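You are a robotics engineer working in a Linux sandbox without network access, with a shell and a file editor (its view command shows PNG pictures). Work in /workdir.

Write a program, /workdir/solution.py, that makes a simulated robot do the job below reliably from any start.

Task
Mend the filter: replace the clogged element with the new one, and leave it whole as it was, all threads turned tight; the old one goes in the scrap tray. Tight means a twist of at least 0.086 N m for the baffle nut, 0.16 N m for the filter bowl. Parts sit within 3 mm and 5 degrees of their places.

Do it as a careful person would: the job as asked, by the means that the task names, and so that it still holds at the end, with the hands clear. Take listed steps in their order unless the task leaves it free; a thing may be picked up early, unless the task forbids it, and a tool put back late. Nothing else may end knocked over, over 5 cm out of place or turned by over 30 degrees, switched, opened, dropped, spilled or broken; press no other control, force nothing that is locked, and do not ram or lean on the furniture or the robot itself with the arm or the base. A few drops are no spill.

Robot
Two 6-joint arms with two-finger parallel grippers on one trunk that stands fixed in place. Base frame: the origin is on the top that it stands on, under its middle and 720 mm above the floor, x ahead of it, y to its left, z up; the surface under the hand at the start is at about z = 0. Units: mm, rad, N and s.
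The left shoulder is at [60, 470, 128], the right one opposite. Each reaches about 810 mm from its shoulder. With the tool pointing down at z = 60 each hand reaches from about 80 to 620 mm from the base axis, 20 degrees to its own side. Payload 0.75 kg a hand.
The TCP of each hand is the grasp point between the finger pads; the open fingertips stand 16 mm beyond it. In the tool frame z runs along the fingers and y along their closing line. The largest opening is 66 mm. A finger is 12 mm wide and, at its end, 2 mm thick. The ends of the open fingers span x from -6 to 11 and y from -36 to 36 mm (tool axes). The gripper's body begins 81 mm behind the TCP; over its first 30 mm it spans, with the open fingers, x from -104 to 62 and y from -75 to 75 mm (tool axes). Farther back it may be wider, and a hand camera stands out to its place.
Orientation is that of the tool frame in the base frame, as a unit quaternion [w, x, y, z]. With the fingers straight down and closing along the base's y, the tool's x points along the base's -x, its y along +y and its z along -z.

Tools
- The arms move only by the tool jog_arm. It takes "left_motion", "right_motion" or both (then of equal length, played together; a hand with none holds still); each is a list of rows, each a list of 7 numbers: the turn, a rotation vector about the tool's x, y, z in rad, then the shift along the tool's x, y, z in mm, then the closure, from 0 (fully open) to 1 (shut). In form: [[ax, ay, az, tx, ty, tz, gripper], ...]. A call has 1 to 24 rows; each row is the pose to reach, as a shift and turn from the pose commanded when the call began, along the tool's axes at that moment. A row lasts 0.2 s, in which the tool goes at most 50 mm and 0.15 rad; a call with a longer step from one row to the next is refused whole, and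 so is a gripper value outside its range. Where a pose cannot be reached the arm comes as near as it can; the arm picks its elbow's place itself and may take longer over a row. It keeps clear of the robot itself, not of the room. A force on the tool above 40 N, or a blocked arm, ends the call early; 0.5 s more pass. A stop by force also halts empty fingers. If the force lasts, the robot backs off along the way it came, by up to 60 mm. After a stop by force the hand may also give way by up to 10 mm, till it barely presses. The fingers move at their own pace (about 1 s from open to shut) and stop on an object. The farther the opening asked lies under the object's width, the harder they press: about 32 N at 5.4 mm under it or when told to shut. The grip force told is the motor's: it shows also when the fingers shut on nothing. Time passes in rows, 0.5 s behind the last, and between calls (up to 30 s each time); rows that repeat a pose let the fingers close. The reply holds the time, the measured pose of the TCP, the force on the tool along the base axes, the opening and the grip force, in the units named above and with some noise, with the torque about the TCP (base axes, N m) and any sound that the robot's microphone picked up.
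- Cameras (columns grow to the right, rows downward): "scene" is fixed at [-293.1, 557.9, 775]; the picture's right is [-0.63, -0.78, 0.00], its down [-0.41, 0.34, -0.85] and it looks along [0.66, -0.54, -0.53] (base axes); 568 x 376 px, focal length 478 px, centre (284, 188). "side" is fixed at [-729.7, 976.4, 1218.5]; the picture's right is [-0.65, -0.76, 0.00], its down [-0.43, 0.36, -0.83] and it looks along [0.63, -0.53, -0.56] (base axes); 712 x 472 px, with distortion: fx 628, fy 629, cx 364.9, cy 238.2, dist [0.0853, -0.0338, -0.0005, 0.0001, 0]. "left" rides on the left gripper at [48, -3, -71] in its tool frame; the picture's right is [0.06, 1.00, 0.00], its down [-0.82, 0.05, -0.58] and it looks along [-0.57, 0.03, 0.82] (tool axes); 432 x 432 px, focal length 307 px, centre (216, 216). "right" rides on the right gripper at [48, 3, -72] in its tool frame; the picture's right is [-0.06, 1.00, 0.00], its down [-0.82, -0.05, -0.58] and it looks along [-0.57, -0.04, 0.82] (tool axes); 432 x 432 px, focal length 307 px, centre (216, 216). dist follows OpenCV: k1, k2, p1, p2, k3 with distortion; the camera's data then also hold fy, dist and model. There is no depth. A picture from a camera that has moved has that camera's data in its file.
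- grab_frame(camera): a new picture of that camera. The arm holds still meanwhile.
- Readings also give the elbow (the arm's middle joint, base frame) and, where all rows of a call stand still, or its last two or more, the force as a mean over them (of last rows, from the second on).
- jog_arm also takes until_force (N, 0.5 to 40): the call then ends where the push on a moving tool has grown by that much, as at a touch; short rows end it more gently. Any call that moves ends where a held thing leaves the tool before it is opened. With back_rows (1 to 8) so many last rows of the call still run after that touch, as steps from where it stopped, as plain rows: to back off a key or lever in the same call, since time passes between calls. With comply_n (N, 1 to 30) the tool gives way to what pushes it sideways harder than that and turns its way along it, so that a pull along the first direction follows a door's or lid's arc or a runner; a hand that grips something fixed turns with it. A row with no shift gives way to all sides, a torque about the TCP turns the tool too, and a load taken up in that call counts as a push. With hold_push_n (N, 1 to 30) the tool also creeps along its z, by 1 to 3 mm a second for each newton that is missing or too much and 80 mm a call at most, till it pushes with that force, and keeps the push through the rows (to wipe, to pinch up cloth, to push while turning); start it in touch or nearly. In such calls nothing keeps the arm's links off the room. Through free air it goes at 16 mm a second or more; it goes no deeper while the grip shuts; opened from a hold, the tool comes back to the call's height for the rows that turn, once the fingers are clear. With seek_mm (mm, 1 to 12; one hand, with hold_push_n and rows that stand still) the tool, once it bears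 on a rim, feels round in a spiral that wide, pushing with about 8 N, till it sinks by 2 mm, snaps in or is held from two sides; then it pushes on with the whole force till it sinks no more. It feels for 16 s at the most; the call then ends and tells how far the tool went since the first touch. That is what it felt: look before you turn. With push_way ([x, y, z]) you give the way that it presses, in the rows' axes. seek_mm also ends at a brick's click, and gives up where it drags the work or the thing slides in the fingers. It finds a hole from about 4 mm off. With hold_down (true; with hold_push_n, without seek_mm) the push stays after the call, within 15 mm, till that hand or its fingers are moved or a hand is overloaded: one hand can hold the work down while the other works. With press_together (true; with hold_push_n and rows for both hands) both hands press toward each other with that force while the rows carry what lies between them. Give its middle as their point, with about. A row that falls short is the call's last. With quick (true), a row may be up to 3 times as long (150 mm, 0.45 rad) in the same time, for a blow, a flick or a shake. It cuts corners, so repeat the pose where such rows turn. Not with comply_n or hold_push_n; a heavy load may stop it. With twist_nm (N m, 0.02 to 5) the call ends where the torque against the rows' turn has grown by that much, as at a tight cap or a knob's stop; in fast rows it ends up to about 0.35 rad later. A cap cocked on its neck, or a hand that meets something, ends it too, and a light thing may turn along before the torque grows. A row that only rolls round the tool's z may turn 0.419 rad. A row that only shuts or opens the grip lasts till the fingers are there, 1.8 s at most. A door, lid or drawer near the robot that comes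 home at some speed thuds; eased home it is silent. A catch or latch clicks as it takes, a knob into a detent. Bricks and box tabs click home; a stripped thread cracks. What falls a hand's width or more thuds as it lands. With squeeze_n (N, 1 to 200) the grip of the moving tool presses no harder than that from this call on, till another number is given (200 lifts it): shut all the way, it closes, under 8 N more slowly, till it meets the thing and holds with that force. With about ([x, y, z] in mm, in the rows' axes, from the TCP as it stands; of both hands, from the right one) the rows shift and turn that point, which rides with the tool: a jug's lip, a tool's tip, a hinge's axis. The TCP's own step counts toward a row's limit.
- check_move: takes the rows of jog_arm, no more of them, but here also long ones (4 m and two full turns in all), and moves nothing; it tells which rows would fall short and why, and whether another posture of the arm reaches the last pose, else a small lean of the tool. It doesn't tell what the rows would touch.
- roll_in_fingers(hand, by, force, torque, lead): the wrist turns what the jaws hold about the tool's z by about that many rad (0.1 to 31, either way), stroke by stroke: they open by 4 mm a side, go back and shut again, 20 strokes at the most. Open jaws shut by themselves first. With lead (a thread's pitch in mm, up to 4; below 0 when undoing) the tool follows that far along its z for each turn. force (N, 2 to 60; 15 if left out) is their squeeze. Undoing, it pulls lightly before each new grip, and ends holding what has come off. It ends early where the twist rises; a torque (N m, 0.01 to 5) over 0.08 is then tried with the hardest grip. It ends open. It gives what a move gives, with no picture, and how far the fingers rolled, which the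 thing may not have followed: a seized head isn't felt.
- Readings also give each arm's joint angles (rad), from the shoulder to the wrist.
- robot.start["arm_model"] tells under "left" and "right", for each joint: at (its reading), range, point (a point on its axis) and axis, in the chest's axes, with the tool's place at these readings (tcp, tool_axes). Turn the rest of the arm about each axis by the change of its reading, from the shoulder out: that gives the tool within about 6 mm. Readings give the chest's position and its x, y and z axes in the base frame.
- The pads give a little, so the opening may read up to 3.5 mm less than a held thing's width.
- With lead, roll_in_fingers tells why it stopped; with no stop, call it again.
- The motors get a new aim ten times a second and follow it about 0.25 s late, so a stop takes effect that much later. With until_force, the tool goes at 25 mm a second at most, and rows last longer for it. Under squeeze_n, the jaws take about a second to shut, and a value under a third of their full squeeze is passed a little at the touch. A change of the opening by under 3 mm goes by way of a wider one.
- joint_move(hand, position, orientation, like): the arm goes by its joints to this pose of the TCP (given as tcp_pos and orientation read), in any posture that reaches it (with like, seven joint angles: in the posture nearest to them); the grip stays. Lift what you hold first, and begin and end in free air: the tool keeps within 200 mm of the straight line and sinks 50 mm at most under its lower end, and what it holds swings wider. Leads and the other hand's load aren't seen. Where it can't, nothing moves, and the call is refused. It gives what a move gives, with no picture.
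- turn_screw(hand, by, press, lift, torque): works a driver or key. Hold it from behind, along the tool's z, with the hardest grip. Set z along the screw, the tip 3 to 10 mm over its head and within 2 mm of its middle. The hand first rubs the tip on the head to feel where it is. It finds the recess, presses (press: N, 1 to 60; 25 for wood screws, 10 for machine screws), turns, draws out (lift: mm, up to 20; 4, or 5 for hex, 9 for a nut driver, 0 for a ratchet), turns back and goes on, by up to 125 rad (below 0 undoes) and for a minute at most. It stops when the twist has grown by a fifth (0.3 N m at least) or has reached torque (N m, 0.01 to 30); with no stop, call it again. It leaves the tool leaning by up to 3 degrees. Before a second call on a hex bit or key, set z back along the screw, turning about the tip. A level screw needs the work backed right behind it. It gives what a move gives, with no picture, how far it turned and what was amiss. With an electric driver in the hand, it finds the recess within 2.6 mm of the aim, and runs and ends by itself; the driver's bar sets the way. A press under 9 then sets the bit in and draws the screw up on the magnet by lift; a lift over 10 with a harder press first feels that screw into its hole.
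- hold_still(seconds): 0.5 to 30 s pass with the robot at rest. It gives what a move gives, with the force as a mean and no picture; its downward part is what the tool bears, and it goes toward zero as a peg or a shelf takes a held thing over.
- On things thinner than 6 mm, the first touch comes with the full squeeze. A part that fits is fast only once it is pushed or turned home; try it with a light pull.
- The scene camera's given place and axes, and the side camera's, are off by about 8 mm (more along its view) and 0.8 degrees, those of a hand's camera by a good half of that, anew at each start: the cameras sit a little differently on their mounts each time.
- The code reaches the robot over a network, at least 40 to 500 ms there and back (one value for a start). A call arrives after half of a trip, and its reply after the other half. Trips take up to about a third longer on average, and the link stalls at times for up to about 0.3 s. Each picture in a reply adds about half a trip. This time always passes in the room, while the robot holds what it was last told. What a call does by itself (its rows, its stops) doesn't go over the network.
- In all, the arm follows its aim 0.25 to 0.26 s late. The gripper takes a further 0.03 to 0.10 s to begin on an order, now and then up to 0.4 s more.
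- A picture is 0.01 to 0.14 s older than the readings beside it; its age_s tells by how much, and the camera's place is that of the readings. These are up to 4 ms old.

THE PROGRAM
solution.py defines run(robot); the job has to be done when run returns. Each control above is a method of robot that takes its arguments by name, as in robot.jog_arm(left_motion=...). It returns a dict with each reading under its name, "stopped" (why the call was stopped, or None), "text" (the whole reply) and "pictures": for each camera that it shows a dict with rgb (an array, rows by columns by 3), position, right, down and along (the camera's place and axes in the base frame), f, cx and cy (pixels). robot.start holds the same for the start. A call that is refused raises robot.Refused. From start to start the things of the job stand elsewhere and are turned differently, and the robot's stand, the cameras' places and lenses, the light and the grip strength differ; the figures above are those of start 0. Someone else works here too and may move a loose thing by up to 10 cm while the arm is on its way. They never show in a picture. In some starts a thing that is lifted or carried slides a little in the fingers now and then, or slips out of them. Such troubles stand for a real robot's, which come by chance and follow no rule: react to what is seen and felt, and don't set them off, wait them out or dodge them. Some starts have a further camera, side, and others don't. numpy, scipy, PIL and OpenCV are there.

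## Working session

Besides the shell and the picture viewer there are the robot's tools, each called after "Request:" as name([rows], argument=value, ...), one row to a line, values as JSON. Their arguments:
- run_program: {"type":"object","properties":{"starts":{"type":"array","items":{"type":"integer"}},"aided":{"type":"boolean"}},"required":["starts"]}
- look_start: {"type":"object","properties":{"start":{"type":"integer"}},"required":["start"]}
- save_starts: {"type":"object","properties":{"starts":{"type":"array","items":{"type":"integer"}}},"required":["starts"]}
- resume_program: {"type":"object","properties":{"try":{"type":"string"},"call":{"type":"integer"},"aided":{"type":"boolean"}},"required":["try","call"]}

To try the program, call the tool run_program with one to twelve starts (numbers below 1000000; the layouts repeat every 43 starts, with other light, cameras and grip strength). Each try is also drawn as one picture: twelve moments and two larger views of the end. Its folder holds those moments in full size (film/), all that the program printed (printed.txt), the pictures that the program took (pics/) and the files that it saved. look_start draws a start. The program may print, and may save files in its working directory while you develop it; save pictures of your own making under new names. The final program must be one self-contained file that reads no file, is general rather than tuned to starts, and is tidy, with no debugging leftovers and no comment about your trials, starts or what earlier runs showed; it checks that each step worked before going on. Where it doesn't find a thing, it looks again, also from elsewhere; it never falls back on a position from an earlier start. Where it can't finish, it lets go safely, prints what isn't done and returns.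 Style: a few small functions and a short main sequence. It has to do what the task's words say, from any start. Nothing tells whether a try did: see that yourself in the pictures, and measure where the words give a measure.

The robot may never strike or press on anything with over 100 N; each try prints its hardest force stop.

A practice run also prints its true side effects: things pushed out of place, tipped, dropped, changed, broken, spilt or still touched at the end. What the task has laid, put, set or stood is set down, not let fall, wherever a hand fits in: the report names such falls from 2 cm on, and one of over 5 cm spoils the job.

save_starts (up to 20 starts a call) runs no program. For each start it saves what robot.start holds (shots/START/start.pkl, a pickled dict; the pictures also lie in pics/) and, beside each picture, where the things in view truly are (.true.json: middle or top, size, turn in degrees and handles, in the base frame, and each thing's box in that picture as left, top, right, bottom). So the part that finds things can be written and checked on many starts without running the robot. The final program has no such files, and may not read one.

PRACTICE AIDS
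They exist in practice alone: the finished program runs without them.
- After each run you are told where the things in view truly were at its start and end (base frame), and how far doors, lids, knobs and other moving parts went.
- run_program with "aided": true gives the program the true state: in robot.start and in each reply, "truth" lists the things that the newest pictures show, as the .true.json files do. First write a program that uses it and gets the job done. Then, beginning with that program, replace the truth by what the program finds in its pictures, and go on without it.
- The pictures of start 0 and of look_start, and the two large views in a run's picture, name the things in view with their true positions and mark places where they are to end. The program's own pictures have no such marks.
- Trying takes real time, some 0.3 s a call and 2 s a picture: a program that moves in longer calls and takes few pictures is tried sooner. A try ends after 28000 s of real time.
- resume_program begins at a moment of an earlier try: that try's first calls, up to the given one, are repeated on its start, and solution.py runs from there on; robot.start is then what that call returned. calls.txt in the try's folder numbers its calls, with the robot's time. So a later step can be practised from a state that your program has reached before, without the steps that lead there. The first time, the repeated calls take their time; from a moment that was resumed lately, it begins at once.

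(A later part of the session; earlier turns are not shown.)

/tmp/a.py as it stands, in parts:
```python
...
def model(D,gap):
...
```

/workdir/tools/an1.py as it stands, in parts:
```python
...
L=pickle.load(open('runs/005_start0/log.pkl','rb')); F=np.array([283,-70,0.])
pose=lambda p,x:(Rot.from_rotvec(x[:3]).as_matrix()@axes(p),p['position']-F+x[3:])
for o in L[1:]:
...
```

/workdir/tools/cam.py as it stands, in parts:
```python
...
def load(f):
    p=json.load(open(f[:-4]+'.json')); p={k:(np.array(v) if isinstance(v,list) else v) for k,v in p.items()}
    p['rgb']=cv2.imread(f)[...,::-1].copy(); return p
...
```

View /workdir/v/m.png

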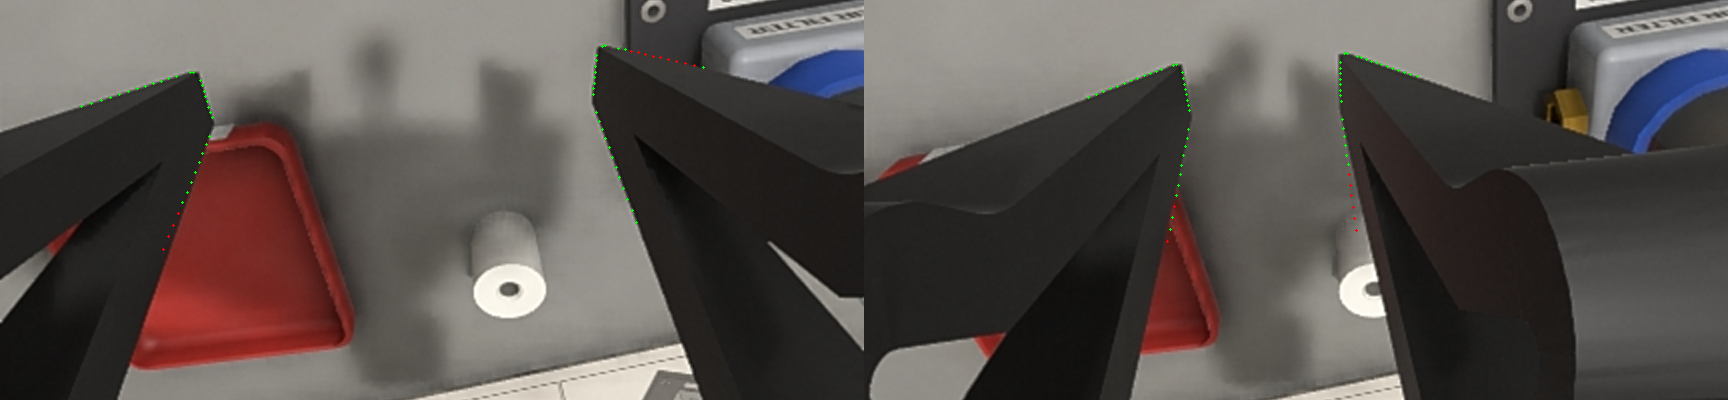

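```bash
cd /workdir; mkdir -p src; cat > src/a_geom.py <<'E'
from dataclasses import dataclass
from itertools import permutations

import cv2
import numpy as np
from scipy import ndimage
from scipy.optimize import least_squares
from scipy.spatial.transform import Rotation

norm = np.linalg.norm
UP = np.array([0.0, 0.0, 1.0])


class Trouble(Exception):
    """A step could not be done."""


# ---------------------------------------------------------------- geometry

def frame(place=(0, 0, 0), turn=(0, 0, 0)):
    """A 4 x 4 pose from a place and a rotation vector or matrix."""
    pose = np.eye(4)
    pose[:3, :3] = turn if np.ndim(turn) == 2 else cv2.Rodrigues(np.array(turn, float))[0]
    pose[:3, 3] = place
    return pose


def rotvec(pose):
    return Rotation.from_matrix(pose[:3, :3]).as_rotvec()


def carry(pose, points):
    return np.asarray(points, float) @ pose[:3, :3].T + pose[:3, 3]


inverse = np.linalg.inv


def downward(place, yaw):
    """The tool pointing down, its camera looking out along the heading yaw."""
    return frame(place, (0, 0, yaw)) @ np.diag([-1.0, 1, -1, 1])


def heading(angle):
    return np.stack([np.cos(angle), np.sin(angle), np.zeros_like(angle)], -1)


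def yaw_of(tool):
    return np.arctan2(-tool[1, 0], -tool[0, 0])


class Chain:
    """The arm's kinematics, from the model that the robot gives."""
    JOINTS = [0, 1, 3, 4, 5, 6]

    def __init__(self, model, chest):
        self.rest = np.array(model["at"])[self.JOINTS]
        self.points = np.array(model["point"])[self.JOINTS] + chest
        self.axes = np.array(model["axis"])[self.JOINTS]
        self.axes /= norm(self.axes, axis=1, keepdims=True)
        self.tool = frame(np.add(model["tcp"], chest), rotvec(np.transpose(model["tool_axes"])))

    def forward(self, angles):
        """The tool's pose and the Jacobian."""
        moved, axes, points = np.eye(4), [], []
        for axis, point, angle in zip(self.axes, self.points, angles - self.rest):
            axes.append(moved[:3, :3] @ axis)
            points.append(carry(moved, point))
            moved = moved @ frame(point, axis * angle) @ frame(-point)
        tool = moved @ self.tool
        return tool, np.hstack([np.cross(axes, tool[:3, 3] - points), axes]).T

    def pose(self, angles):
        return self.forward(angles)[0]

    def solve(self, goal, angles):
        for _ in range(40):
            tool, jacobian = self.forward(angles)
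            step = np.linalg.solve(jacobian, np.r_[goal[:3, 3] - tool[:3, 3], rotvec(goal @ inverse(tool))])
            if abs(step).max() < 1e-6:
                break
            angles = angles + step * min(1, 0.3 / abs(step).max())
        return angles

E
cat > src/b_view.py <<'E'

# ---------------------------------------------------------------- pictures

class View:
    """A picture and the pose of the camera that took it."""

    def __init__(self, picture, pose=None):
        axes = np.column_stack([picture["right"], picture["down"], picture["along"]])
        self.pose = frame(picture["position"], rotvec(axes)) if pose is None else pose
        self.focal = np.array([picture["f"], picture.get("fy", picture["f"])])
        self.centre = np.array([picture["cx"], picture["cy"]]) - 0.5
        rgb = np.ascontiguousarray(picture["rgb"])
        if "dist" in picture:
            lens = np.vstack([np.c_[np.diag(self.focal), self.centre], UP])
            rgb = cv2.undistort(rgb, lens, np.array(picture["dist"], float))
        self.rgb = cv2.GaussianBlur(rgb.astype(np.float32), (0, 0), 0.6)
        self.grey = self.rgb.mean(2)

    def pixels(self, points, camera=None):
        local = carry(inverse(self.pose if camera is None else camera), points)
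        return self.centre + self.focal * local[..., :2] / np.maximum(local[..., 2:], 1)

    def point(self, pixels, height):
        """Where the rays through these pixels meet a level plane."""
        flat = (np.asarray(pixels) - self.centre) / self.focal
        rays = np.concatenate([flat, np.ones_like(flat[..., :1])], -1) @ self.pose[:3, :3].T
        return self.pose[:3, 3] + rays * (height - self.pose[2, 3]) / rays[..., 2:]


def sample(image, pixels, outside=np.nan):
    return ndimage.map_coordinates(image, [pixels[..., 1], pixels[..., 0]], float, order=1, cval=outside)


def line(start, end, count, bright):
    """Edge points of a model, as rows of place, tangent and the direction to the brighter side."""
    along = np.subtract(end, start)
    places = start + along * (np.arange(count)[:, None] + 0.5) / count
    return np.hstack([places, np.tile(np.r_[along / norm(along), bright], (count, 1))])


def arc(centre, radius, count, bright, middle=0.0, span=2 * np.pi):
    """Edge points on a level circle; bright is 1 where it is brighter outside, else -1."""
    angles = middle + span * ((np.arange(count) + 0.5) / count - 0.5)
    return np.hstack([centre + radius * heading(angles), heading(angles + np.pi / 2), bright * heading(angles)])


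def match_edges(view, edges, camera, reach, image=None):
    """For each model edge, the strongest step in brightness within reach pixels: points, pixels, normals."""
    at = view.pixels(edges[:, :3], camera)
    along, bright = (view.pixels(edges[:, :3] + 0.1 * edges[:, i:i + 3], camera) - at for i in (3, 6))
    normals = along[:, ::-1] * [1, -1] / norm(along, axis=1, keepdims=True)
    normals *= np.sign((normals * bright).sum(1, keepdims=True))
    shifts = np.arange(-reach - 1, reach + 1.01, 0.2)
    profiles = sample(view.grey if image is None else image, at[:, None] + shifts[:, None] * normals[:, None])
    slopes = np.nan_to_num(5 * ndimage.gaussian_filter1d(profiles, 2.5, order=1, mode="nearest"))
    peaks = (slopes[:, 1:-1] >= slopes[:, 2:]) & (slopes[:, 1:-1] > slopes[:, :-2]) & (slopes[:, 2:] * slopes[:, :-2] > 0)
    strength = slopes[:, 1:-1] * peaks * (abs(shifts[1:-1]) <= reach)
    good = strength.max(1) > 2.5
    found = at + normals * shifts[1:-1][strength.argmax(1), None]
    return edges[good, :3], found[good], normals[good]


def misfit(view, matches, camera):
    points, found, normals = matches
    return ((view.pixels(points, camera) - found) * normals).sum(1)


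def robust(residuals, scale):
    return np.sign(residuals) * np.sqrt(np.log1p((residuals / scale) ** 2))


def fit_pose(view, model, pose, spread, reaches=(6, 3, 2), image=None):
    """Moves a model, by about spread (mm, rad) at most, till its edges lie on the picture's.

    Gives the pose, the edges that agree with it and their share of those in view.
    """
    def posed(change):
        return pose @ frame(*(change * spread).reshape(2, 3))

    change = np.zeros(6)
    for reach in reaches:
        camera = inverse(posed(change)) @ view.pose
        edges = model(camera[:3, 3])
        edges = edges[view.shows(carry(posed(change), edges[:, :3]))]
        matches = match_edges(view, edges, camera, reach, image)
        change = least_squares(
            lambda x: np.r_[robust(misfit(view, matches, inverse(posed(x)) @ view.pose), reach / 4), x],
            change, max_nfev=15).x
    close = abs(misfit(view, matches, inverse(posed(change)) @ view.pose)) < 1
    return posed(change), [part[close] for part in matches], close.sum() / max(len(edges), 20)


# ---------------------------------------------------------------- shapes

SCREWS = np.array([(x, y, 8.3) for x in (-41.2, 41.2) for y in (-51.2, 51.2)])


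def stand_edges(eye, whole=True):
    """The service stand's plate, screws and label as seen from eye; if whole, with the bowl on the filter."""
    edges = [line((-46.8, -27, 7.2), (-46.8, 27, 7.2), 16, (1, 0, 0)),
             line((-37.4, -27, 7.2), (-37.4, 27, 7.2), 16, (-1, 0, 0))]
    for screw in SCREWS:
        edges += [arc(screw, 4.6, 12, -1), arc(screw, 2.2, 6, 1)]
    for s in (-1, 1):
        z_x, z_y = 7.2 * (s * eye[:2] < (50, 60))
        edges += [line((50 * s, -55, z_x), (50 * s, 55, z_x), 24, (s, 0, 0)),
                  line((-45, 60 * s, z_y), (45, 60 * s, z_y), 24, (0, s, 0)),
                  line((-46, 30.3 * s, 7.2), (-38, 30.3 * s, 7.2), 4, (0, -s, 0))]
    if whole:
        facing = np.arctan2(eye[1], eye[0])
        edges += [arc(41.7 * UP, 28.75, 24, 1, facing, 1.6), arc(135 * UP, 3.65, 16, -1, facing + np.pi, 2.4)]
    edges = np.vstack(edges)
    for height in range(10, 124, 3):
        at = edges[:, :3] + (eye - edges[:, :3]) * (height - edges[:, 2:3]) / (eye[2] - edges[:, 2:3])
        in_head = (abs(at[:, :2]) < 33).all(1) | (abs(at[:, :2]) < (12, 42)).all(1)
        hidden = in_head if height < 42 else norm(at[:, :2], axis=1) < 28.5
        edges = edges[~hidden | (edges[:, 2] > height - 3)]
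    return edges


def finger_edges(_eye):
    """The outline of the open fingers' ends, in the tool frame."""
    return np.vstack([edge for s in (-1, 1) for edge in (
        line((8, 32.9 * s, 16), (0, 32.9 * s, 16), 10, (0, -s, 0)),
        line((-1.35, 32.9 * s, 14), (-5.08, 32.9 * s, -14), 12, (0, -s, 0)),
        line((9.4, 35.2 * s, 14), (13.3, 42.3 * s, -4), 12, (1, 0, 0)))])


def finger_corners(gap, side):
    return np.array([(x, side * (gap / 2 + y), z) for x, y, z in (
        (9, 0, 16), (-1, 0, 16), (9, 1.5, 16), (-9, 0, -45), (22, 0, -45), (22, 26, -45), (-9, 26, -45))])


class HandView(View):
    """A picture from the hand's camera, which knows what the fingers hide."""

    def __init__(self, picture, hand):
        super().__init__(picture, hand.pose() @ hand.mount)
        self.angles, self.tool = hand.angles, hand.pose()
        fingers = np.zeros(self.grey.shape, np.uint8)
        for side in (-1, 1):
            corners = self.pixels(finger_corners(hand.gap, side), hand.mount)
            cv2.fillConvexPoly(fingers, cv2.convexHull(corners.round().astype(np.int32)), 1)
        self.hidden = cv2.dilate(fingers, np.ones((9, 9), np.uint8))

    def shows(self, points):
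        return sample(self.hidden, self.pixels(points), 1) < 0.5


def spot_stand(view, near):
    """The stand's rough pose, from its screw heads and its label, or None."""
    steps = np.arange(-120, 120, 0.5)
    plane = np.dstack(np.meshgrid(near[0] + steps, near[1] + steps, [8.0], indexing="ij"))
    plan = sample(view.grey, view.pixels(plane), np.median(view.grey)).astype(np.float32)
    ring = (abs(np.hypot(*np.mgrid[-15:16, -15:16]) - 6.8) < 2.3).astype(np.float32)
    likeness = np.pad(cv2.matchTemplate(plan, ring, cv2.TM_CCOEFF_NORMED), 15)
    peaks = (likeness == ndimage.maximum_filter(likeness, 21)) & (likeness > 0.5)
    rings = plane[peaks][np.argsort(-likeness[peaks])[:8]] @ [1, 1j, 0]
    screws, row = SCREWS @ [1, 1j, 0], np.linspace(-1, 1, 12)
    light = np.r_[(screws[:, None] + 3.4 * 1j ** np.arange(4)).ravel(), -42 + 28j * row]
    dark = np.r_[30 * row - 53j, 30 * row + 53j, -42 + 38j, -42 - 38j]
    best = (0.45, None)
    for first, second in permutations(rings, 2):
        for one, other in permutations(screws, 2):
            turn = (second - first) / (other - one)
            middle = first - turn * one
            if abs(abs(turn) - 1) > 0.18 or abs(middle - complex(*near[:2])) > 60:
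                continue
            spots = middle + turn * np.r_[light, dark]
            spots = np.c_[spots.real, spots.imag, np.full(len(spots), 8)]
            shades = sample(view.grey, view.pixels(spots), np.median(view.grey))
            score = np.corrcoef(shades, np.arange(len(spots)) < len(light))[0, 1]
            if score > best[0]:
                eye = view.pose[:3, 3]
                place = eye + ((middle.real, middle.imag, 8) - eye) / abs(turn) - 8 * UP
                best = (score, frame(place, np.angle(turn) * UP))
    return best[1]

E
cat > src/c_hand.py <<'E'

# ---------------------------------------------------------------- the hand

OPEN = 66.0


class Hand:
    """The right arm, moved in true coordinates: its joints' offsets and their slack are made up for."""

    def __init__(self, robot, start=None):
        start = start or robot.start
        self.robot = robot
        self.chain = Chain(start["arm_model"]["right"], np.array(start["chest position"]))
        self.offsets = np.zeros(6)
        self.read(start)
        self.aim = self.angles.copy()
        self.slack = np.zeros((2, 6))
        self.closure = 0.0
        self.mount = inverse(self.pose()) @ View(start["pictures"]["right"]).pose

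    def read(self, reply):
        w, x, y, z = reply["right_orientation"]
        tool = frame(reply["right_tcp_pos"], Rotation.from_quat([x, y, z, w]).as_matrix())
        self.angles = self.chain.solve(tool, np.array(reply["right_joint angles"])[Chain.JOINTS])
        self.gap = reply["right_finger_gap"]
        self.force = np.array(reply["right_ft_force"])
        self.torque = np.array(reply["right_torque"])
        return reply

    def pose(self):
        return self.chain.pose(self.angles + self.offsets)

    def look(self):
        return HandView(self.robot.grab_frame(camera="right")["pictures"]["right"], self)

    def send(self, aims, **options):
        """Plays one row for each of these joint aims."""
        start = inverse(self.chain.pose(self.aim))
        moves = [start @ self.chain.pose(aim) for aim in aims]
        rows = [[*map(float, rotvec(move)), *map(float, move[:3, 3]), self.closure] for move in moves]
        reply = self.read(self.robot.jog_arm(right_motion=rows, **options))
        self.aim = self.angles + self.slack.mean(0) if reply["stopped"] else aims[-1]
        return reply

    def move(self, goal, pace=30.0, **options):
        """One straight move toward a pose, pace mm a row; notes how far each joint trailed its aim."""
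        here = self.pose()
        shift, turn = goal[:3, 3] - here[:3, 3], rotvec(inverse(here) @ goal)
        count = int(max(norm(shift) / pace, norm(turn) / 0.09)) + 1
        path = [self.angles]
        for share in np.arange(1, count + 1) / count:
            pose = frame(shift * share) @ here @ frame(turn=turn * share)
            path.append(self.chain.solve(pose, path[-1] + self.offsets) - self.offsets)
        lead, aims = self.aim - self.angles, []
        for step, angles in zip(np.diff(path, axis=0), path[1:]):
            side, driven = (step > 0).astype(int), abs(step) * count > 0.0006
            lead = np.where(driven, self.slack[side, range(6)], lead)
            aims.append(angles + lead)
        for first in range(0, count, 24):
            reply = self.send(aims[first:first + 24], **options)
            if reply["stopped"]:
                return reply
        self.slack[side[driven], driven] += 0.7 * (self.aim - self.angles - lead)[driven]
        return reply

    def settle(self, goal, within=0.5, tries=8, tip=0.0):
        """Moves till the point tip mm beyond the TCP is where goal has it."""
        for _ in range(tries):
            self.move(goal)
            error = inverse(goal) @ self.pose()
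            off = carry(error, tip * UP) - tip * UP
            print('   settle', off.round(2), np.degrees(rotvec(error)).round(2)) #D
            if norm(off * (1, 1, 0.4)) < within and norm(rotvec(error)) < 0.02 * within:
                return True
        return False

    def grip(self, gap, **options):
        self.closure = float(1 - gap / OPEN)
        return self.send([self.aim], **options)


def calibrate(hand, sights, stand):
    """Fits the joints' offsets, the camera's mount and the stand's pose to pictures of the stand and the fingers."""
    view = sights[0][0]
    blend = np.mean([seen.grey for seen, _ in sights], 0)
    bare = HandView.__new__(HandView)
    bare.__dict__.update(view.__dict__, pose=hand.mount, grey=blend, hidden=0 * view.hidden)
    tool, fingers, share = fit_pose(bare, finger_edges, np.eye(4), [6, 6, 6, 0.01, 0.01, 0.01], (40, 30, 16, 8, 4, 2))
    if share < 0.6:
        raise Trouble("the fingers were not made out in the hand's pictures")
    mount = inverse(tool) @ hand.mount
    spread = np.r_[0.02, 0.02, 0.02, 0.06, 0.06, 0.1, [5] * 3, [0.02] * 3, 30, 30, 3, 0.2]

    def unpack(x):
        x = x * spread
        return x[:6], frame(x[6:9], x[9:12]) @ mount, stand @ frame(x[12:15], x[15] * UP)

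    def residuals(x):
        offsets, camera, place = unpack(x)
        return np.concatenate([x, 3 * misfit(view, fingers, camera)] + [
            misfit(seen, matches, inverse(place) @ hand.chain.pose(seen.angles + offsets) @ camera)
            for seen, matches in sights])

    result = least_squares(residuals, np.zeros(16))
    hand.offsets, hand.mount, stand = unpack(result.x)
    print('calib', share, np.degrees(hand.offsets).round(2), hand.mount[:3, 3].round(2), stand[:3, 3].round(2), np.degrees(rotvec(stand)).round(2), result.fun.std()) #D
    return stand


def survey(hand, near):
    """Looks at the stand from all sides, calibrates the arm on it and gives its pose."""
    sights = []
    for yaw, back, height in ((0.6, 50, 230), (-0.5, 35, 185), (0.3, 45, 185), (1.1, 30, 185), (1.9, 45, 185), (2.7, 35, 185), (1.2, 70, 200)):
        hand.move(downward(near - back * heading(yaw) + height * UP, yaw))
        view = hand.look()
        rough = spot_stand(view, near)
        if rough is not None:
            pose, matches, share = fit_pose(view, stand_edges, rough, [10, 10, 10, 0.1, 0.1, 0.1], (8, 6, 4, 2, 2))
            print('stand', pose[:3, 3].round(1), np.degrees(rotvec(pose)).round(1), round(share, 2)) #D
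            if share > 0.6:
                sights.append((view, matches))
                stand = frame(pose[:3, 3] * (1, 1, 0), rotvec(pose) * UP)
    return calibrate(hand, sights, stand)

E
cat > src/dev.py <<'E'

import pickle, time, base64
np.set_printoptions(suppress=True, linewidth=200, precision=2)
class Spy:
    def __init__(s, robot):
        s._r = robot; s.start = robot.start; s.Refused = robot.Refused; s.log = []; s.n = 0; s.truth = robot.start.get('truth'); s.hand = None
    def __getattr__(s, name):
        f = getattr(s._r, name)
        def call(**k):
            s.n += 1
            h = s.hand
            st = None if h is None else pickle.loads(pickle.dumps({a: b for a, b in h.__dict__.items() if isinstance(b, (np.ndarray, float, int, bool))}))
            o = f(**k)
            if o.get('truth'): s.truth = o['truth']
            s.log.append((s.n, name, k, o, st))
            return o
        return call
    def tell(s, *names):
        for t in s.truth or []:
            if t['name'] in names and 'centre' in t: print('      TRUE', t['name'], t['centre'], 'yaw', t['yaw'], 'tilt', t['tilt'], t['foot_top_z'])
def state(tag, hand, ref=None):
    p = hand.pose(); o = hand.robot.log[-1][3] if hand.robot.log else {}
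    print(f'[{hand.robot.n}] {tag}', (p[:3, 3] - (0 if ref is None else ref)).round(1), 'tilt', np.degrees(p[:2, 2]).round(1), 'roll', round(hand.angles[5], 3), 'gap', hand.gap, 'F', hand.force, 'T', hand.torque, 'lead', ((hand.aim - hand.angles) * 1000).round(), o.get('stopped'), o.get('t'))
def extra(o):
    print('      ', [l for l in o['text'].split('\n') if not l.startswith(('left_', 'right_', 'chest', 't:'))])
def dump(hand, **k):
    d = {a: b for a, b in hand.__dict__.items() if a not in ('robot', 'chain')}
    pickle.dump((d, hand.chain.__dict__, k), open(f'state_{hand.robot.n}.pkl', 'wb')); print('STATE', hand.robot.n)
def restore(robot):
    d, c, k = pickle.loads(base64.b64decode(STATE))
    hand = Hand.__new__(Hand); hand.__dict__.update(d); hand.chain = Chain.__new__(Chain); hand.chain.__dict__.update(c); hand.robot = robot; robot.hand = hand
    return hand, k
def run(robot):
    spy = Spy(robot)
    try: main(spy)
    finally: pickle.dump((robot.start, spy.log), open('log.pkl', 'wb'))
E
cat > tools/mk.sh <<'E'
#!/bin/bash
# mk.sh experiment.py [state.pkl]
cd /workdir; cat src/[a-z]_*.py src/dev.py $1 > solution.py
[ -n "$2" ] && echo "STATE='$(base64 -w0 $2)'" >> solution.py
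python3 -c "import solution"
E
chmod +x tools/mk.sh; cat > /tmp/e1.py <<'E'
def main(robot):
    hand = robot.hand = Hand(robot)
    near = np.array([t['centre'] for t in robot.start['truth'] if t['name']=='filter bowl'][0])*[1,1,0]
    stand = survey(hand, near); S = stand[:3,3]
    yaw = np.arctan2(S[1]+470, S[0]-60)
    hand.settle(downward(S+160*UP, yaw)); state('above', hand, S)
    v = hand.look(); p,_,sh = fit_pose(v, stand_edges, stand, [2,2,2,.003,.003,.003], (3,2)); print(p[:3,3]-S, sh)
    hand.settle(downward(S+112*UP, yaw)); state('down', hand, S)
    v = hand.look(); p,_,sh = fit_pose(v, stand_edges, stand, [2,2,2,.003,.003,.003], (3,2)); print(p[:3,3]-S, sh)
    dump(hand, stand=stand)
    extra(hand.grip(0, squeeze_n=20)); state('grip', hand, S)
    hand.look(); robot.tell('filter bowl')
    for k in range(6):
        o = hand.read(robot.roll_in_fingers(hand='right', by=-4, force=30, torque=1.0, lead=-2)); state('roll', hand, S); extra(o)
        print({k:v for k,v in o.items() if k not in ('text','pictures','truth') and not k.startswith(('left_','right_','chest'))})
        hand.look(); robot.tell('filter bowl')
E
tools/mk.sh /tmp/e1.py
```

```text
(no output)
```

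Request:
run_program(starts=[0], aided=true)

```text
start 0: the program ran to its end; ended at 370 s after 45 calls; force stops 0; side effects: af bowl is still touched; picture: runs/006_start0/film.png
truly, at the start (base frame, mm): element middle [348.0, -191.0, 20.0], turned 90.0 degrees; baffle nut middle [283.0, -70.0, 102.0], turned -90.0 degrees; filter bowl middle [283.0, -70.0, 89.0], turned -90.0 degrees; clogged element middle [283.0, -70.0, 74.0], turned -90.0 degrees; scrap tray top [328.0, -340.0, 4.0], turned -90.0 degrees; finished rotor middle [318.0, 490.0, 95.0], turned -90.0 degrees; steel hub middle [458.0, 571.0, 28.0], turned -90.0 degrees; scrap tray middle [328.0, -340.0, 10.0], turned -90.0 degrees; moulded carrier middle [428.0, 320.0, 24.0], turned -90.0 degrees; leaflet middle [631.0, 530.0, 133.0], turned -90.0 degrees; aluminium sleeve middle [283.0, 320.0, 21.0], turned -90.0 degrees; leaflet middle [550.0, -224.0, 133.0], turned -81.0 degrees; yellow tray middle [308.0, 680.0, 10.0], turned -90.0 degrees
truly, at the end (base frame, mm): element middle [348.0, -191.0, 20.0], turned 90.0 degrees; baffle nut middle [283.0, -70.0, 102.0], turned -90.0 degrees; filter bowl middle [283.0, -70.0, 89.0], turned 43.0 degrees; clogged element middle [283.0, -70.0, 74.0], turned -90.0 degrees; scrap tray top [328.0, -340.0, 4.0], turned -90.0 degrees; finished rotor middle [318.0, 490.0, 95.0], turned -90.0 degrees; steel hub middle [458.0, 571.0, 28.0], turned -90.0 degrees; scrap tray middle [328.0, -340.0, 10.0], turned -90.0 degrees; leaflet middle [550.0, -224.0, 133.0], turned -81.0 degrees; moulded carrier middle [428.0, 320.0, 24.0], turned -90.0 degrees; leaflet middle [631.0, 530.0, 133.0], turned -90.0 degrees; aluminium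 sleeve middle [283.0, 320.0, 21.0], turned -90.0 degrees; yellow tray middle [308.0, 680.0, 10.0], turned -90.0 degrees
 136.0]
[36] roll [ 1.6  3.1 76.9] tilt [ 1.9 -0.4] roll -3.058 gap 56.1 F [ 0.7  0.7 -0.9] T [ 0.25  0.   -0.08] lead [ -13.  -77.  -48.   52.  102. 2934.] the arm has no room for the strokes 174.0
       ['fingers rolled: -0.14', 'strokes: 3', 'stopped: the arm has no room for the strokes']
{'stopped': 'the arm has no room for the strokes', 't': 174.0, 'fingers rolled': -0.14, 'strokes': 3}
      TRUE filter bowl [283.0, -70.0, 89.0] yaw 61.0 tilt 0 [43.0, 136.0]
[38] roll [ 5.4  3.7 68.6] tilt [ 2.4 -1.6] roll -2.669 gap 55.1 F [-1.  -4.6 -0.3] T [ 0.05  0.11 -0.07] lead [ -13. -104.  -34.   70.   99. 2546.] the arm has no room for the strokes 230.3
       ['fingers rolled: -0.401', 'strokes: 3', 'stopped: the arm has no room for the strokes']
{'stopped': 'the arm has no room for the strokes', 't': 230.3, 'fingers rolled': -0.401, 'strokes': 3}
      TRUE filter bowl [283.0, -70.0, 90.0] yaw 95.0 tilt 0 [43.0, 136.0]
[40] roll [ 3.9  6.5 64.1] tilt [ 2.1 -2.4] roll -3.059 gap 54.8 F [3.7 7.7 4.8] T [ 0.19  0.48 -0.14] lead [ -20. -124.  -17.   72.   88. 2936.] the arm has no room for the strokes 284.9
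       ['fingers rolled: -0.052', 'strokes: 3', 'stopped: the arm has no room for the strokes']
{'stopped': 'the arm has no room for the strokes', 't': 284.9, 'fingers rolled': -0.052, 'strokes': 3}
      TRUE filter bowl [283.0, -70.0, 90.0] yaw 94.0 tilt 0 [43.0, 136.0]
[42] roll [ 4.4  6.8 77.4] tilt [ 2.5 -3.8] roll -2.391 gap 66.0 F [-3.2 -5.8 -2.2] T [ 0.24 -0.21  0.06] lead [ -27. -122.   26.   89.   24. 2268.] the force on the tool changed by as much as was asked; the commanded pose is now the measured one 311.7
       ['stopped: the force on the tool changed by as much as was asked; the commanded pose is now the measured one', 'fingers rolled: 0.0', 'strokes: 0']
{'stopped': 'the force on the tool changed by as much as was asked; the commanded pose is now the measured one', 't': 311.7, 'fingers rolled': 0.0, 'strokes': 0}
      TRUE filter bowl [283.0, -70.0, 89.0] yaw 46.0 tilt 0 [43.0, 136.0]
[44] roll [10.1  5.2 67. ] tilt [ 3.8 -4.2] roll -2.558 gap 53.5 F [3.9 7.3 2.4] T [ 0.34  0.17 -0.09] lead [ -24. -136.   12.  114.   55. 2435.] the arm has no room for the strokes 369.0
       ['fingers rolled: -0.384', 'strokes: 3', 'stopped: the arm has no room for the strokes']
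{'stopped': 'the arm has no room for the strokes', 't': 369.0, 'fingers rolled': -0.384, 'strokes': 3}
      TRUE filter bowl [283.0, -70.0, 89.0] yaw 43.0 tilt 0 [43.0, 136.0]
```

```bash
cd /workdir; cat $(ls -d runs/* | tail -1)/printed.txt
```

```text
stand [289.4 -68.1  -8.2] [-0.5 -1.7  6.4] 0.98
stand [285.  -69.5  -8.9] [-0.1 -1.2  6.9] 1.0
stand [287.5 -67.3  -8.6] [-0.3 -1.5  6.7] 1.0
stand [291.2 -66.7  -9.4] [-0.5 -2.   6.6] 0.93
stand [290.4 -64.6 -10. ] [ 0.  -2.4  6.5] 0.94
stand [288.7 -62.3 -10.3] [ 0.3 -2.2  6.7] 0.95
stand [287.6 -64.3  -8.9] [-0.4 -2.1  7. ] 1.0
calib 0.9411764705882353 [-0.03 -0.54  1.49  1.36 -0.13  6.77] [ 49.02   7.18 -79.37] [275.46 -68.72  -4.98] [ 0.    0.   -0.21] 0.4603576588795247
   settle [ 1.67 -0.89 -0.42] [-0.37  0.16  0.48]
   settle [-0.22 -0.46  0.51] [ 0.1   0.01 -0.19]
   settle [-0.49 -0.55 -0.07] [ 0.25 -0.03 -0.26]
   settle [ 0.78 -0.54  1.11] [0.3  0.38 0.06]
   settle [ 0.59 -0.2   1.08] [-0.16  0.27  0.16]
   settle [-1.99 -0.77 -0.36] [ 0.1  -0.5  -0.19]
   settle [-1.    0.18  0.32] [ 0.   -0.29 -0.09]
   settle [0.19 0.9  0.11] [-0.   -0.04 -0.1 ]
[22] above [ -0.9   0.3 159.9] tilt [0. 0.] roll -0.119 gap 66.0 F [-0.7 -3.1 -7.1] T [ 0.3  -0.16  0.05] lead [  0. -34.  -9.  14.   5.   1.] None 34.9
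[-0.42 -0.31  0.07] 0.9433962264150944
   settle [ 0.5  -0.26  1.75] [-0.33  0.16  0.36]
   settle [ 0.75 -0.85  1.08] [0.08 0.37 0.1 ]
   settle [ 0.68  0.63 -1.46] [ 0.24 -0.18 -0.16]
   settle [ 0.16  0.8  -0.52] [-0.08  0.16 -0.32]
   settle [-0.39 -0.81 -0.21] [-0.12  0.01  0.  ]
   settle [-0.13 -1.86 -0.37] [0.39 0.03 0.51]
   settle [ 0.12  0.26 -0.09] [-0.01 -0.19  0.26]
[30] down [ -0.3   0.  112.1] tilt [0.1 0.2] roll -0.114 gap 66.0 F [ 7.3 14.9  1.8] T [-0.32  0.14 -0.03] lead [  1. -32.   5.  16.  -2. -10.] None 42.9
[-0.86 -0.55  0.51] 0.8551724137931035
STATE 31
       ["right joints allow a turn about the tool's z of: [3.142, -2.793]"]
[32] grip [ -1.   -0.3 112.2] tilt [-0.   0.1] roll -0.118 gap 53.1 F [7.  9.1 0.3] T [-0.3   0.29  0.02] lead [  1. -31.   3.  15.  -4.  -5.] None 45.0
      TRUE filter bowl [283.0, -70.0, 89.0] yaw -90.0 tilt 0 [42.0, 135.0]
[34] roll [ 0.3 -0.1 91.2] tilt [1.1 0.1] roll -2.896 gap 66.0 F [-3.  -8.  -3.5] T [ 0.29 -0.07 -0.02] lead [  -5.  -48.  -43.   34.   70. 2772.] None 116.7
       ['fingers rolled: -2.496', 'strokes: 5']
{'stopped': None, 't': 116.7, 'fingers rolled': -2.496, 'strokes': 5}
      TRUE filter bowl [283.0, -70.0, 89.0] yaw 53.0 tilt 0 [43.0, 136.0]
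[36] roll [ 1.6  3.1 76.9] tilt [ 1.9 -0.4] roll -3.058 gap 56.1 F [ 0.7  0.7 -0.9] T [ 0.25  0.   -0.08] lead [ -13.  -77.  -48.   52.  102. 2934.] the arm has no room for the strokes 174.0
       ['fingers rolled: -0.14', 'strokes: 3', 'stopped: the arm has no room for the strokes']
{'stopped': 'the arm has no room for the strokes', 't': 174.0, 'fingers rolled': -0.14, 'strokes': 3}
      TRUE filter bowl [283.0, -70.0, 89.0] yaw 61.0 tilt 0 [43.0, 136.0]
[38] roll [ 5.4  3.7 68.6] tilt [ 2.4 -1.6] roll -2.669 gap 55.1 F [-1.  -4.6 -0.3] T [ 0.05  0.11 -0.07] lead [ -13. -104.  -34.   70.   99. 2546.] the arm has no room for the strokes 230.3
       ['fingers rolled: -0.401', 'strokes: 3', 'stopped: the arm has no room for the strokes']
{'stopped': 'the arm has no room for the strokes', 't': 230.3, 'fingers rolled': -0.401, 'strokes': 3}
      TRUE filter bowl [283.0, -70.0, 90.0] yaw 95.0 tilt 0 [43.0, 136.0]
[40] roll [ 3.9  6.5 64.1] tilt [ 2.1 -2.4] roll -3.059 gap 54.8 F [3.7 7.7 4.8] T [ 0.19  0.48 -0.14] lead [ -20. -124.  -17.   72.   88. 2936.] the arm has no room for the strokes 284.9
       ['fingers rolled: -0.052', 'strokes: 3', 'stopped: the arm has no room for the strokes']
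{'stopped': 'the arm has no room for the strokes', 't': 284.9, 'fingers rolled': -0.052, 'strokes': 3}
      TRUE filter bowl [283.0, -70.0, 90.0] yaw 94.0 tilt 0 [43.0, 136.0]
[42] roll [ 4.4  6.8 77.4] tilt [ 2.5 -3.8] roll -2.391 gap 66.0 F [-3.2 -5.8 -2.2] T [ 0.24 -0.21  0.06] lead [ -27. -122.   26.   89.   24. 2268.] the force on the tool changed by as much as was asked; the commanded pose is now the measured one 311.7
       ['stopped: the force on the tool changed by as much as was asked; the commanded pose is now the measured one', 'fingers rolled: 0.0', 'strokes: 0']
{'stopped': 'the force on the tool changed by as much as was asked; the commanded pose is now the measured one', 't': 311.7, 'fingers rolled': 0.0, 'strokes': 0}
      TRUE filter bowl [283.0, -70.0, 89.0] yaw 46.0 tilt 0 [43.0, 136.0]
[44] roll [10.1  5.2 67. ] tilt [ 3.8 -4.2] roll -2.558 gap 53.5 F [3.9 7.3 2.4] T [ 0.34  0.17 -0.09] lead [ -24. -136.   12.  114.   55. 2435.] the arm has no room for the strokes 369.0
       ['fingers rolled: -0.384', 'strokes: 3', 'stopped: the arm has no room for the strokes']
{'stopped': 'the arm has no room for the strokes', 't': 369.0, 'fingers rolled': -0.384, 'strokes': 3}
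      TRUE filter bowl [283.0, -70.0, 89.0] yaw 43.0 tilt 0 [43.0, 136.0]
```

```bash
cd /workdir; cat > /tmp/e2.py <<'E'
def main(robot):
    hand = robot.hand = Hand(robot)
    hand.move(downward((283,-70,200),1.0))
    a0 = hand.aim.copy()
    out=[]
    def rec(tag): out.append((tag,hand.aim.copy(),hand.angles.copy(),robot.log[-1][3]['t']))
    for i in range(8): hand.send([a0]); rec('still')
    hand.read(robot.hold_still(seconds=10)); rec('still')
    hand.read(robot.hold_still(seconds=10)); rec('still')
    sc=np.array([1,2,1,1,1,1])*.001
    for x in np.r_[np.arange(0,20),np.arange(20,-20,-1),np.arange(-20,15)]:
        hand.send([a0+x*sc]); rec('ramp')
    rng=np.random.default_rng(0)
    amp=np.array([6,24,9,6,9,8])*.001
    for i in range(16):
        a=a0+rng.normal(size=6)*.004
        hand.send([a+amp*(-1)**k*(1.3-1.3*k/14) for k in range(15)]); rec('dith')
    pickle.dump((a0,out),open('out.pkl','wb'))
E
tools/mk.sh /tmp/e2.py
```

```text
(no output)
```

Request:
run_program(starts=[0], aided=true)

```text
start 0: the program ran to its end; ended at 191 s after 122 calls; force stops 0; side effects: none; picture: runs/007_start0/film.png
truly, at the start (base frame, mm): element middle [348.0, -191.0, 20.0], turned 90.0 degrees; baffle nut middle [283.0, -70.0, 102.0], turned -90.0 degrees; filter bowl middle [283.0, -70.0, 89.0], turned -90.0 degrees; clogged element middle [283.0, -70.0, 74.0], turned -90.0 degrees; scrap tray top [328.0, -340.0, 4.0], turned -90.0 degrees; finished rotor middle [318.0, 490.0, 95.0], turned -90.0 degrees; steel hub middle [458.0, 571.0, 28.0], turned -90.0 degrees; scrap tray middle [328.0, -340.0, 10.0], turned -90.0 degrees; moulded carrier middle [428.0, 320.0, 24.0], turned -90.0 degrees; leaflet middle [631.0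, 530.0, 133.0], turned -90.0 degrees; aluminium sleeve middle [283.0, 320.0, 21.0], turned -90.0 degrees; leaflet middle [550.0, -224.0, 133.0], turned -81.0 degrees; yellow tray middle [308.0, 680.0, 10.0], turned -90.0 degrees
truly, at the end (base frame, mm): element middle [348.0, -191.0, 20.0], turned 90.0 degrees; baffle nut middle [283.0, -70.0, 102.0], turned -90.0 degrees; filter bowl middle [283.0, -70.0, 89.0], turned -90.0 degrees; clogged element middle [283.0, -70.0, 74.0], turned -90.0 degrees; scrap tray top [328.0, -340.0, 4.0], turned -90.0 degrees; finished rotor middle [318.0, 490.0, 95.0], turned -90.0 degrees; steel hub middle [458.0, 571.0, 28.0], turned -90.0 degrees; moulded carrier middle [428.0, 320.0, 24.0], turned -90.0 degrees; leaflet middle [631.0, 530.0, 133.0], turned -90.0 degrees; leaflet middle [550.0, -224.0, 133.0], turned -81.0 degrees; aluminium sleeve middle [283.0, 320.0, 21.0], turned -90.0 degrees; scrap tray middle [328.0, -340.0, 10.0], turned -90.0 degrees; yellow tray middle [308.0, 680.0, 10.0], turned -90.0 degrees
```

```bash
cd /workdir; python3 -c "
import pickle,numpy as np,glob
a0,out=pickle.load(open(sorted(glob.glob('runs/*'))[-1]+'/out.pkl','rb'))
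f=lambda v:' '.join(f'{x:.0f}' for x in v*1000)
g=lambda v:' '.join(f'{x:.1f}' for x in v*1000)
for tag in ('still','ramp','dith'):
    A=np.array([o[1] for o in out if o[0]==tag]); Q=np.array([o[2] for o in out if o[0]==tag])
    print(tag)
    for j in range(6): print(j,(f if tag=='ramp' else g)((Q-(a0 if tag=='ramp' else A))[:,j]))
"
```

```text
still
0 2.5 2.4 3.1 3.8 3.9 4.1 4.2 4.3 5.0 4.5
1 -2.2 -3.7 -4.3 -4.5 -4.1 -3.5 -3.1 -2.8 0.1 2.2
2 15.8 17.7 17.9 17.9 17.1 15.7 15.2 14.6 10.9 10.7
3 -9.6 -9.0 -10.1 -10.1 -10.1 -10.1 -10.1 -10.1 -10.1 -9.0
4 -2.7 -5.8 -7.2 -6.9 -6.4 -5.7 -5.6 -5.4 -4.5 -4.8
5 10.6 10.5 10.3 10.9 11.0 11.2 11.4 11.5 10.3 9.9
ramp
0 5 5 5 5 5 5 8 8 9 9 9 9 10 12 13 15 15 15 16 18 19 20 21 21 20 19 16 16 16 16 14 12 11 10 10 8 7 7 7 7 6 4 3 2 1 2 1 -0 -1 -4 -5 -5 -6 -8 -10 -10 -11 -12 -12 -13 -14 -14 -15 -16 -14 -14 -14 -13 -14 -10 -10 -10 -7 -6 -5 -3 -3 -1 -1 -1 1 2 3 4 7 6 6 8 8 8 11 11 10 14 14
1 2 3 6 6 7 9 9 14 15 15 22 21 23 24 24 28 31 32 36 36 39 38 39 38 38 38 38 37 39 37 38 38 38 37 37 38 37 36 36 35 33 34 34 27 25 23 22 20 20 13 11 12 12 11 9 8 3 1 1 2 -5 -7 -7 -7 -10 -10 -9 -10 -9 -10 -8 -7 -9 -8 -9 -9 -6 -5 -5 -1 -0 1 2 7 10 9 9 14 14 18 19 21 25 27 27
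2 11 10 9 8 8 9 9 10 9 10 8 9 10 11 11 14 12 13 13 12 19 24 23 24 23 22 18 16 13 16 9 8 8 9 10 7 7 8 6 2 4 2 -0 -1 1 0 1 -2 -6 -5 -3 -7 -8 -15 -15 -15 -18 -16 -19 -21 -22 -19 -20 -21 -16 -16 -18 -15 -16 -12 -14 -13 -9 -10 -9 -9 -8 -8 -7 -9 -5 0 -0 2 -2 -0 2 3 4 4 5 5 4 5 7
3 -9 -9 -10 -10 -5 -5 -5 -7 -7 -7 0 0 1 1 0 1 6 6 7 8 7 7 6 6 6 2 4 4 -2 -1 -1 -1 -1 -2 -2 -2 -7 -6 -8 -8 -7 -8 -9 -9 -8 -17 -16 -15 -16 -16 -15 -17 -23 -22 -23 -24 -25 -24 -31 -31 -32 -32 -29 -29 -29 -29 -28 -25 -22 -23 -20 -20 -21 -18 -18 -18 -17 -17 -17 -9 -11 -11 -10 -9 -10 -5 -5 -5 -4 -3 -7 2 2 0 1
4 -5 -5 -1 -1 -0 -0 -0 6 6 6 11 10 11 10 13 11 14 15 16 18 19 17 20 16 16 16 16 18 18 15 17 18 12 9 10 9 8 6 6 6 3 5 5 0 -2 -1 -3 -4 -2 -8 -10 -7 -6 -5 -6 -6 -9 -12 -10 -8 -15 -18 -17 -16 -18 -17 -15 -12 -11 -11 -10 -8 -11 -6 -7 -7 -2 -2 -4 -1 -2 1 2 6 10 9 6 8 8 14 14 13 15 15 15
5 10 10 10 10 10 11 13 13 14 15 15 15 18 19 21 18 18 18 20 21 22 23 25 23 22 21 18 18 16 16 14 12 11 10 10 8 7 7 7 8 7 4 3 2 1 2 1 -2 -3 -6 -6 -7 -8 -12 -14 -14 -16 -16 -13 -15 -17 -17 -18 -18 -17 -17 -15 -14 -15 -10 -10 -9 -6 -5 -6 -3 -3 -1 -1 -3 1 2 4 5 7 7 7 9 9 11 14 14 13 16 17
dith
0 2.6 -0.4 5.4 3.4 3.5 4.2 3.4 2.6 1.2 1.9 2.9 -0.1 0.4 0.8 3.5 3.2
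1 24.5 18.9 22.5 18.0 20.7 18.5 17.6 14.5 15.6 17.7 21.9 15.7 22.4 13.5 20.0 15.4
2 0.2 4.2 -3.8 -0.4 2.1 4.6 0.7 5.5 0.1 -2.2 5.3 2.5 -2.3 2.4 8.7 -1.4
3 -9.3 -8.7 -9.1 -9.7 -9.4 -9.9 -10.2 -9.2 -8.9 -11.0 -8.6 -10.0 -11.9 -11.4 -10.2 -10.2
4 2.4 1.5 4.0 0.8 1.9 -1.1 3.4 -1.9 0.7 2.9 -2.7 -0.0 2.9 -0.2 -1.2 0.7
5 4.4 4.5 7.2 6.5 7.1 4.2 4.7 2.8 2.2 2.1 9.4 1.5 3.2 3.5 3.4 5.0
```

```bash
cd /workdir; python3 - <<'E'
s=open('src/c_hand.py').read()
a=s.index('def calibrate'); 
s=s[:a]+'''def calibrate(hand, sights):
    """Fits the joints' offsets, the camera's mount and the stand's pose to pictures of the stand and the fingers."""
    fingers = copy(sights[0][0])
    fingers.pose, fingers.hidden = hand.mount, 0 * fingers.hidden
    fingers.grey = np.mean([view.grey for view, _ in sights], 0)
    tool, outline, share = fit_pose(fingers, finger_edges, np.eye(4), [6] * 3 + [0.01] * 3, (40, 30, 16, 8, 4, 2))
    if share < 0.6:
        raise Trouble("the fingers were not made out in the hand's pictures")
    mount, seen = inverse(tool) @ hand.mount, sights[0][1]
    stand = frame(seen[:3, 3] * (1, 1, 0), rotvec(seen) * UP)
    spread = np.r_[0.02, 0.02, 0.02, 0.06, 0.06, 0.1, [5] * 3, [0.02] * 3, 30, 30, 1.5, 0.2]

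    def unpack(x):
        x = x * spread
        return x[:6], frame(x[6:9], x[9:12]) @ mount, stand @ frame(x[12:15], x[15] * UP)

    def residuals(x):
        offsets, camera, place = unpack(x)
        parts = [x, 2 * misfit(fingers, outline, camera)]
        for view, pose in sights:
            error = inverse(place) @ hand.chain.pose(view.angles + offsets) @ camera @ inverse(view.pose) @ pose
            parts += [(carry(error, 90 * UP) - 90 * UP) / (0.15, 0.15, 0.3), rotvec(error) / 0.0012]
        return np.concatenate(parts)

    result = least_squares(residuals, np.zeros(16), loss="soft_l1")
    hand.offsets, hand.mount, stand = unpack(result.x)
    print('calib', round(share, 2), np.degrees(hand.offsets), hand.mount[:3, 3], stand[:3, 3], np.degrees(rotvec(stand))[2].round(2), result.fun[-6 * len(sights):].reshape(-1, 6).std(0), result.fun[16:-6 * len(sights)].std().round(2)) #D
    return stand


def survey(hand, near):
    """Looks at the stand from all sides, calibrates the arm on it and gives its pose."""
    sights = []
    for yaw, back, height in ((0.6, 50, 230), (-0.5, 35, 185), (0.3, 45, 185), (1.1, 30, 185), (1.9, 45, 185), (2.7, 35, 185), (1.2, 70, 200)):
        hand.move(downward(near - back * heading(yaw) + height * UP, yaw))
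        view = hand.look()
        rough = spot_stand(view, near)
        if rough is not None:
            pose, _, share = fit_pose(view, stand_edges, rough, [10] * 3 + [0.1] * 3, (8, 6, 4, 2, 2))
            if share > 0.6:
                sights.append((view, pose))
    return calibrate(hand, sights)

'''
s=s.replace('''    def look(self):
''','''    def look(self):
        self.send([self.aim] * 2)
''')
s=s.replace("            print('   settle'","            #print('   settle'")
open('src/c_hand.py','w').write(s)
s=open('src/a_geom.py').read().replace("from dataclasses","from copy import copy\nfrom dataclasses"); open('src/a_geom.py','w').write(s)
E
cat >> src/dev.py <<'E'
def roll(hand, to, rate=0.3, rise=0, **k):
    a=hand.aim.copy(); b=hand.chain.solve(frame(rise*UP)@hand.chain.pose(a),a); b[5]=to
    n=int(abs(b[5]-a[5])/rate)+1; per=min(24,int(3/rate))
    aims=[a+(b-a)*i/n for i in range(1,n+1)]
    for f in range(0,n,per):
        o=hand.send(aims[f:f+per],**k)
        if o['stopped']: break
    return o
def nudge(hand, d, **k):
    return hand.send([hand.chain.solve(frame(d)@hand.chain.pose(hand.aim),hand.aim)]*2,**k)
E
cat > /tmp/e1.py <<'E'
def main(robot):
    hand = robot.hand = Hand(robot)
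    near = np.array([t['centre'] for t in robot.start['truth'] if t['name']=='filter bowl'][0])*[1,1,0]
    stand = survey(hand, near); S = stand[:3,3]
    yaw = np.arctan2(S[1]+470, S[0]-60)
    hand.settle(downward(S+160*UP, yaw),1.5); state('above', hand, S)
    hand.settle(downward(S+112*UP, yaw),.7); state('down', hand, S)
    v = hand.look(); p,_,sh = fit_pose(v, stand_edges, stand, [2,2,2,.003,.003,.003], (3,2)); print(p[:3,3]-S, sh)
    dump(hand, stand=stand)
    hand.grip(0); state('grip', hand, S)
    for d in (8,8,8,8,-16,-16,-8,-8,24): nudge(hand,d*UP); state(f'z{d}', hand, S)
    hand.grip(66)
    hand.settle(downward(S+112*UP, yaw),.7); state('down', hand, S)
    roll(hand,2.8); state('back', hand, S)
    hand.grip(0); state('grip', hand, S)
    for k in range(8): roll(hand,hand.aim[5]-.02); state('tw', hand, S)
    for k in range(4):
        for to in (0,-2.8): roll(hand,to); state('roll', hand, S)
        hand.look(); robot.tell('filter bowl'); dump(hand, stand=stand)
        hand.grip(66); roll(hand,2.8); hand.grip(0); state('grip', hand, S)
E
tools/mk.sh /tmp/e1.py
```

```text
(no output)
```

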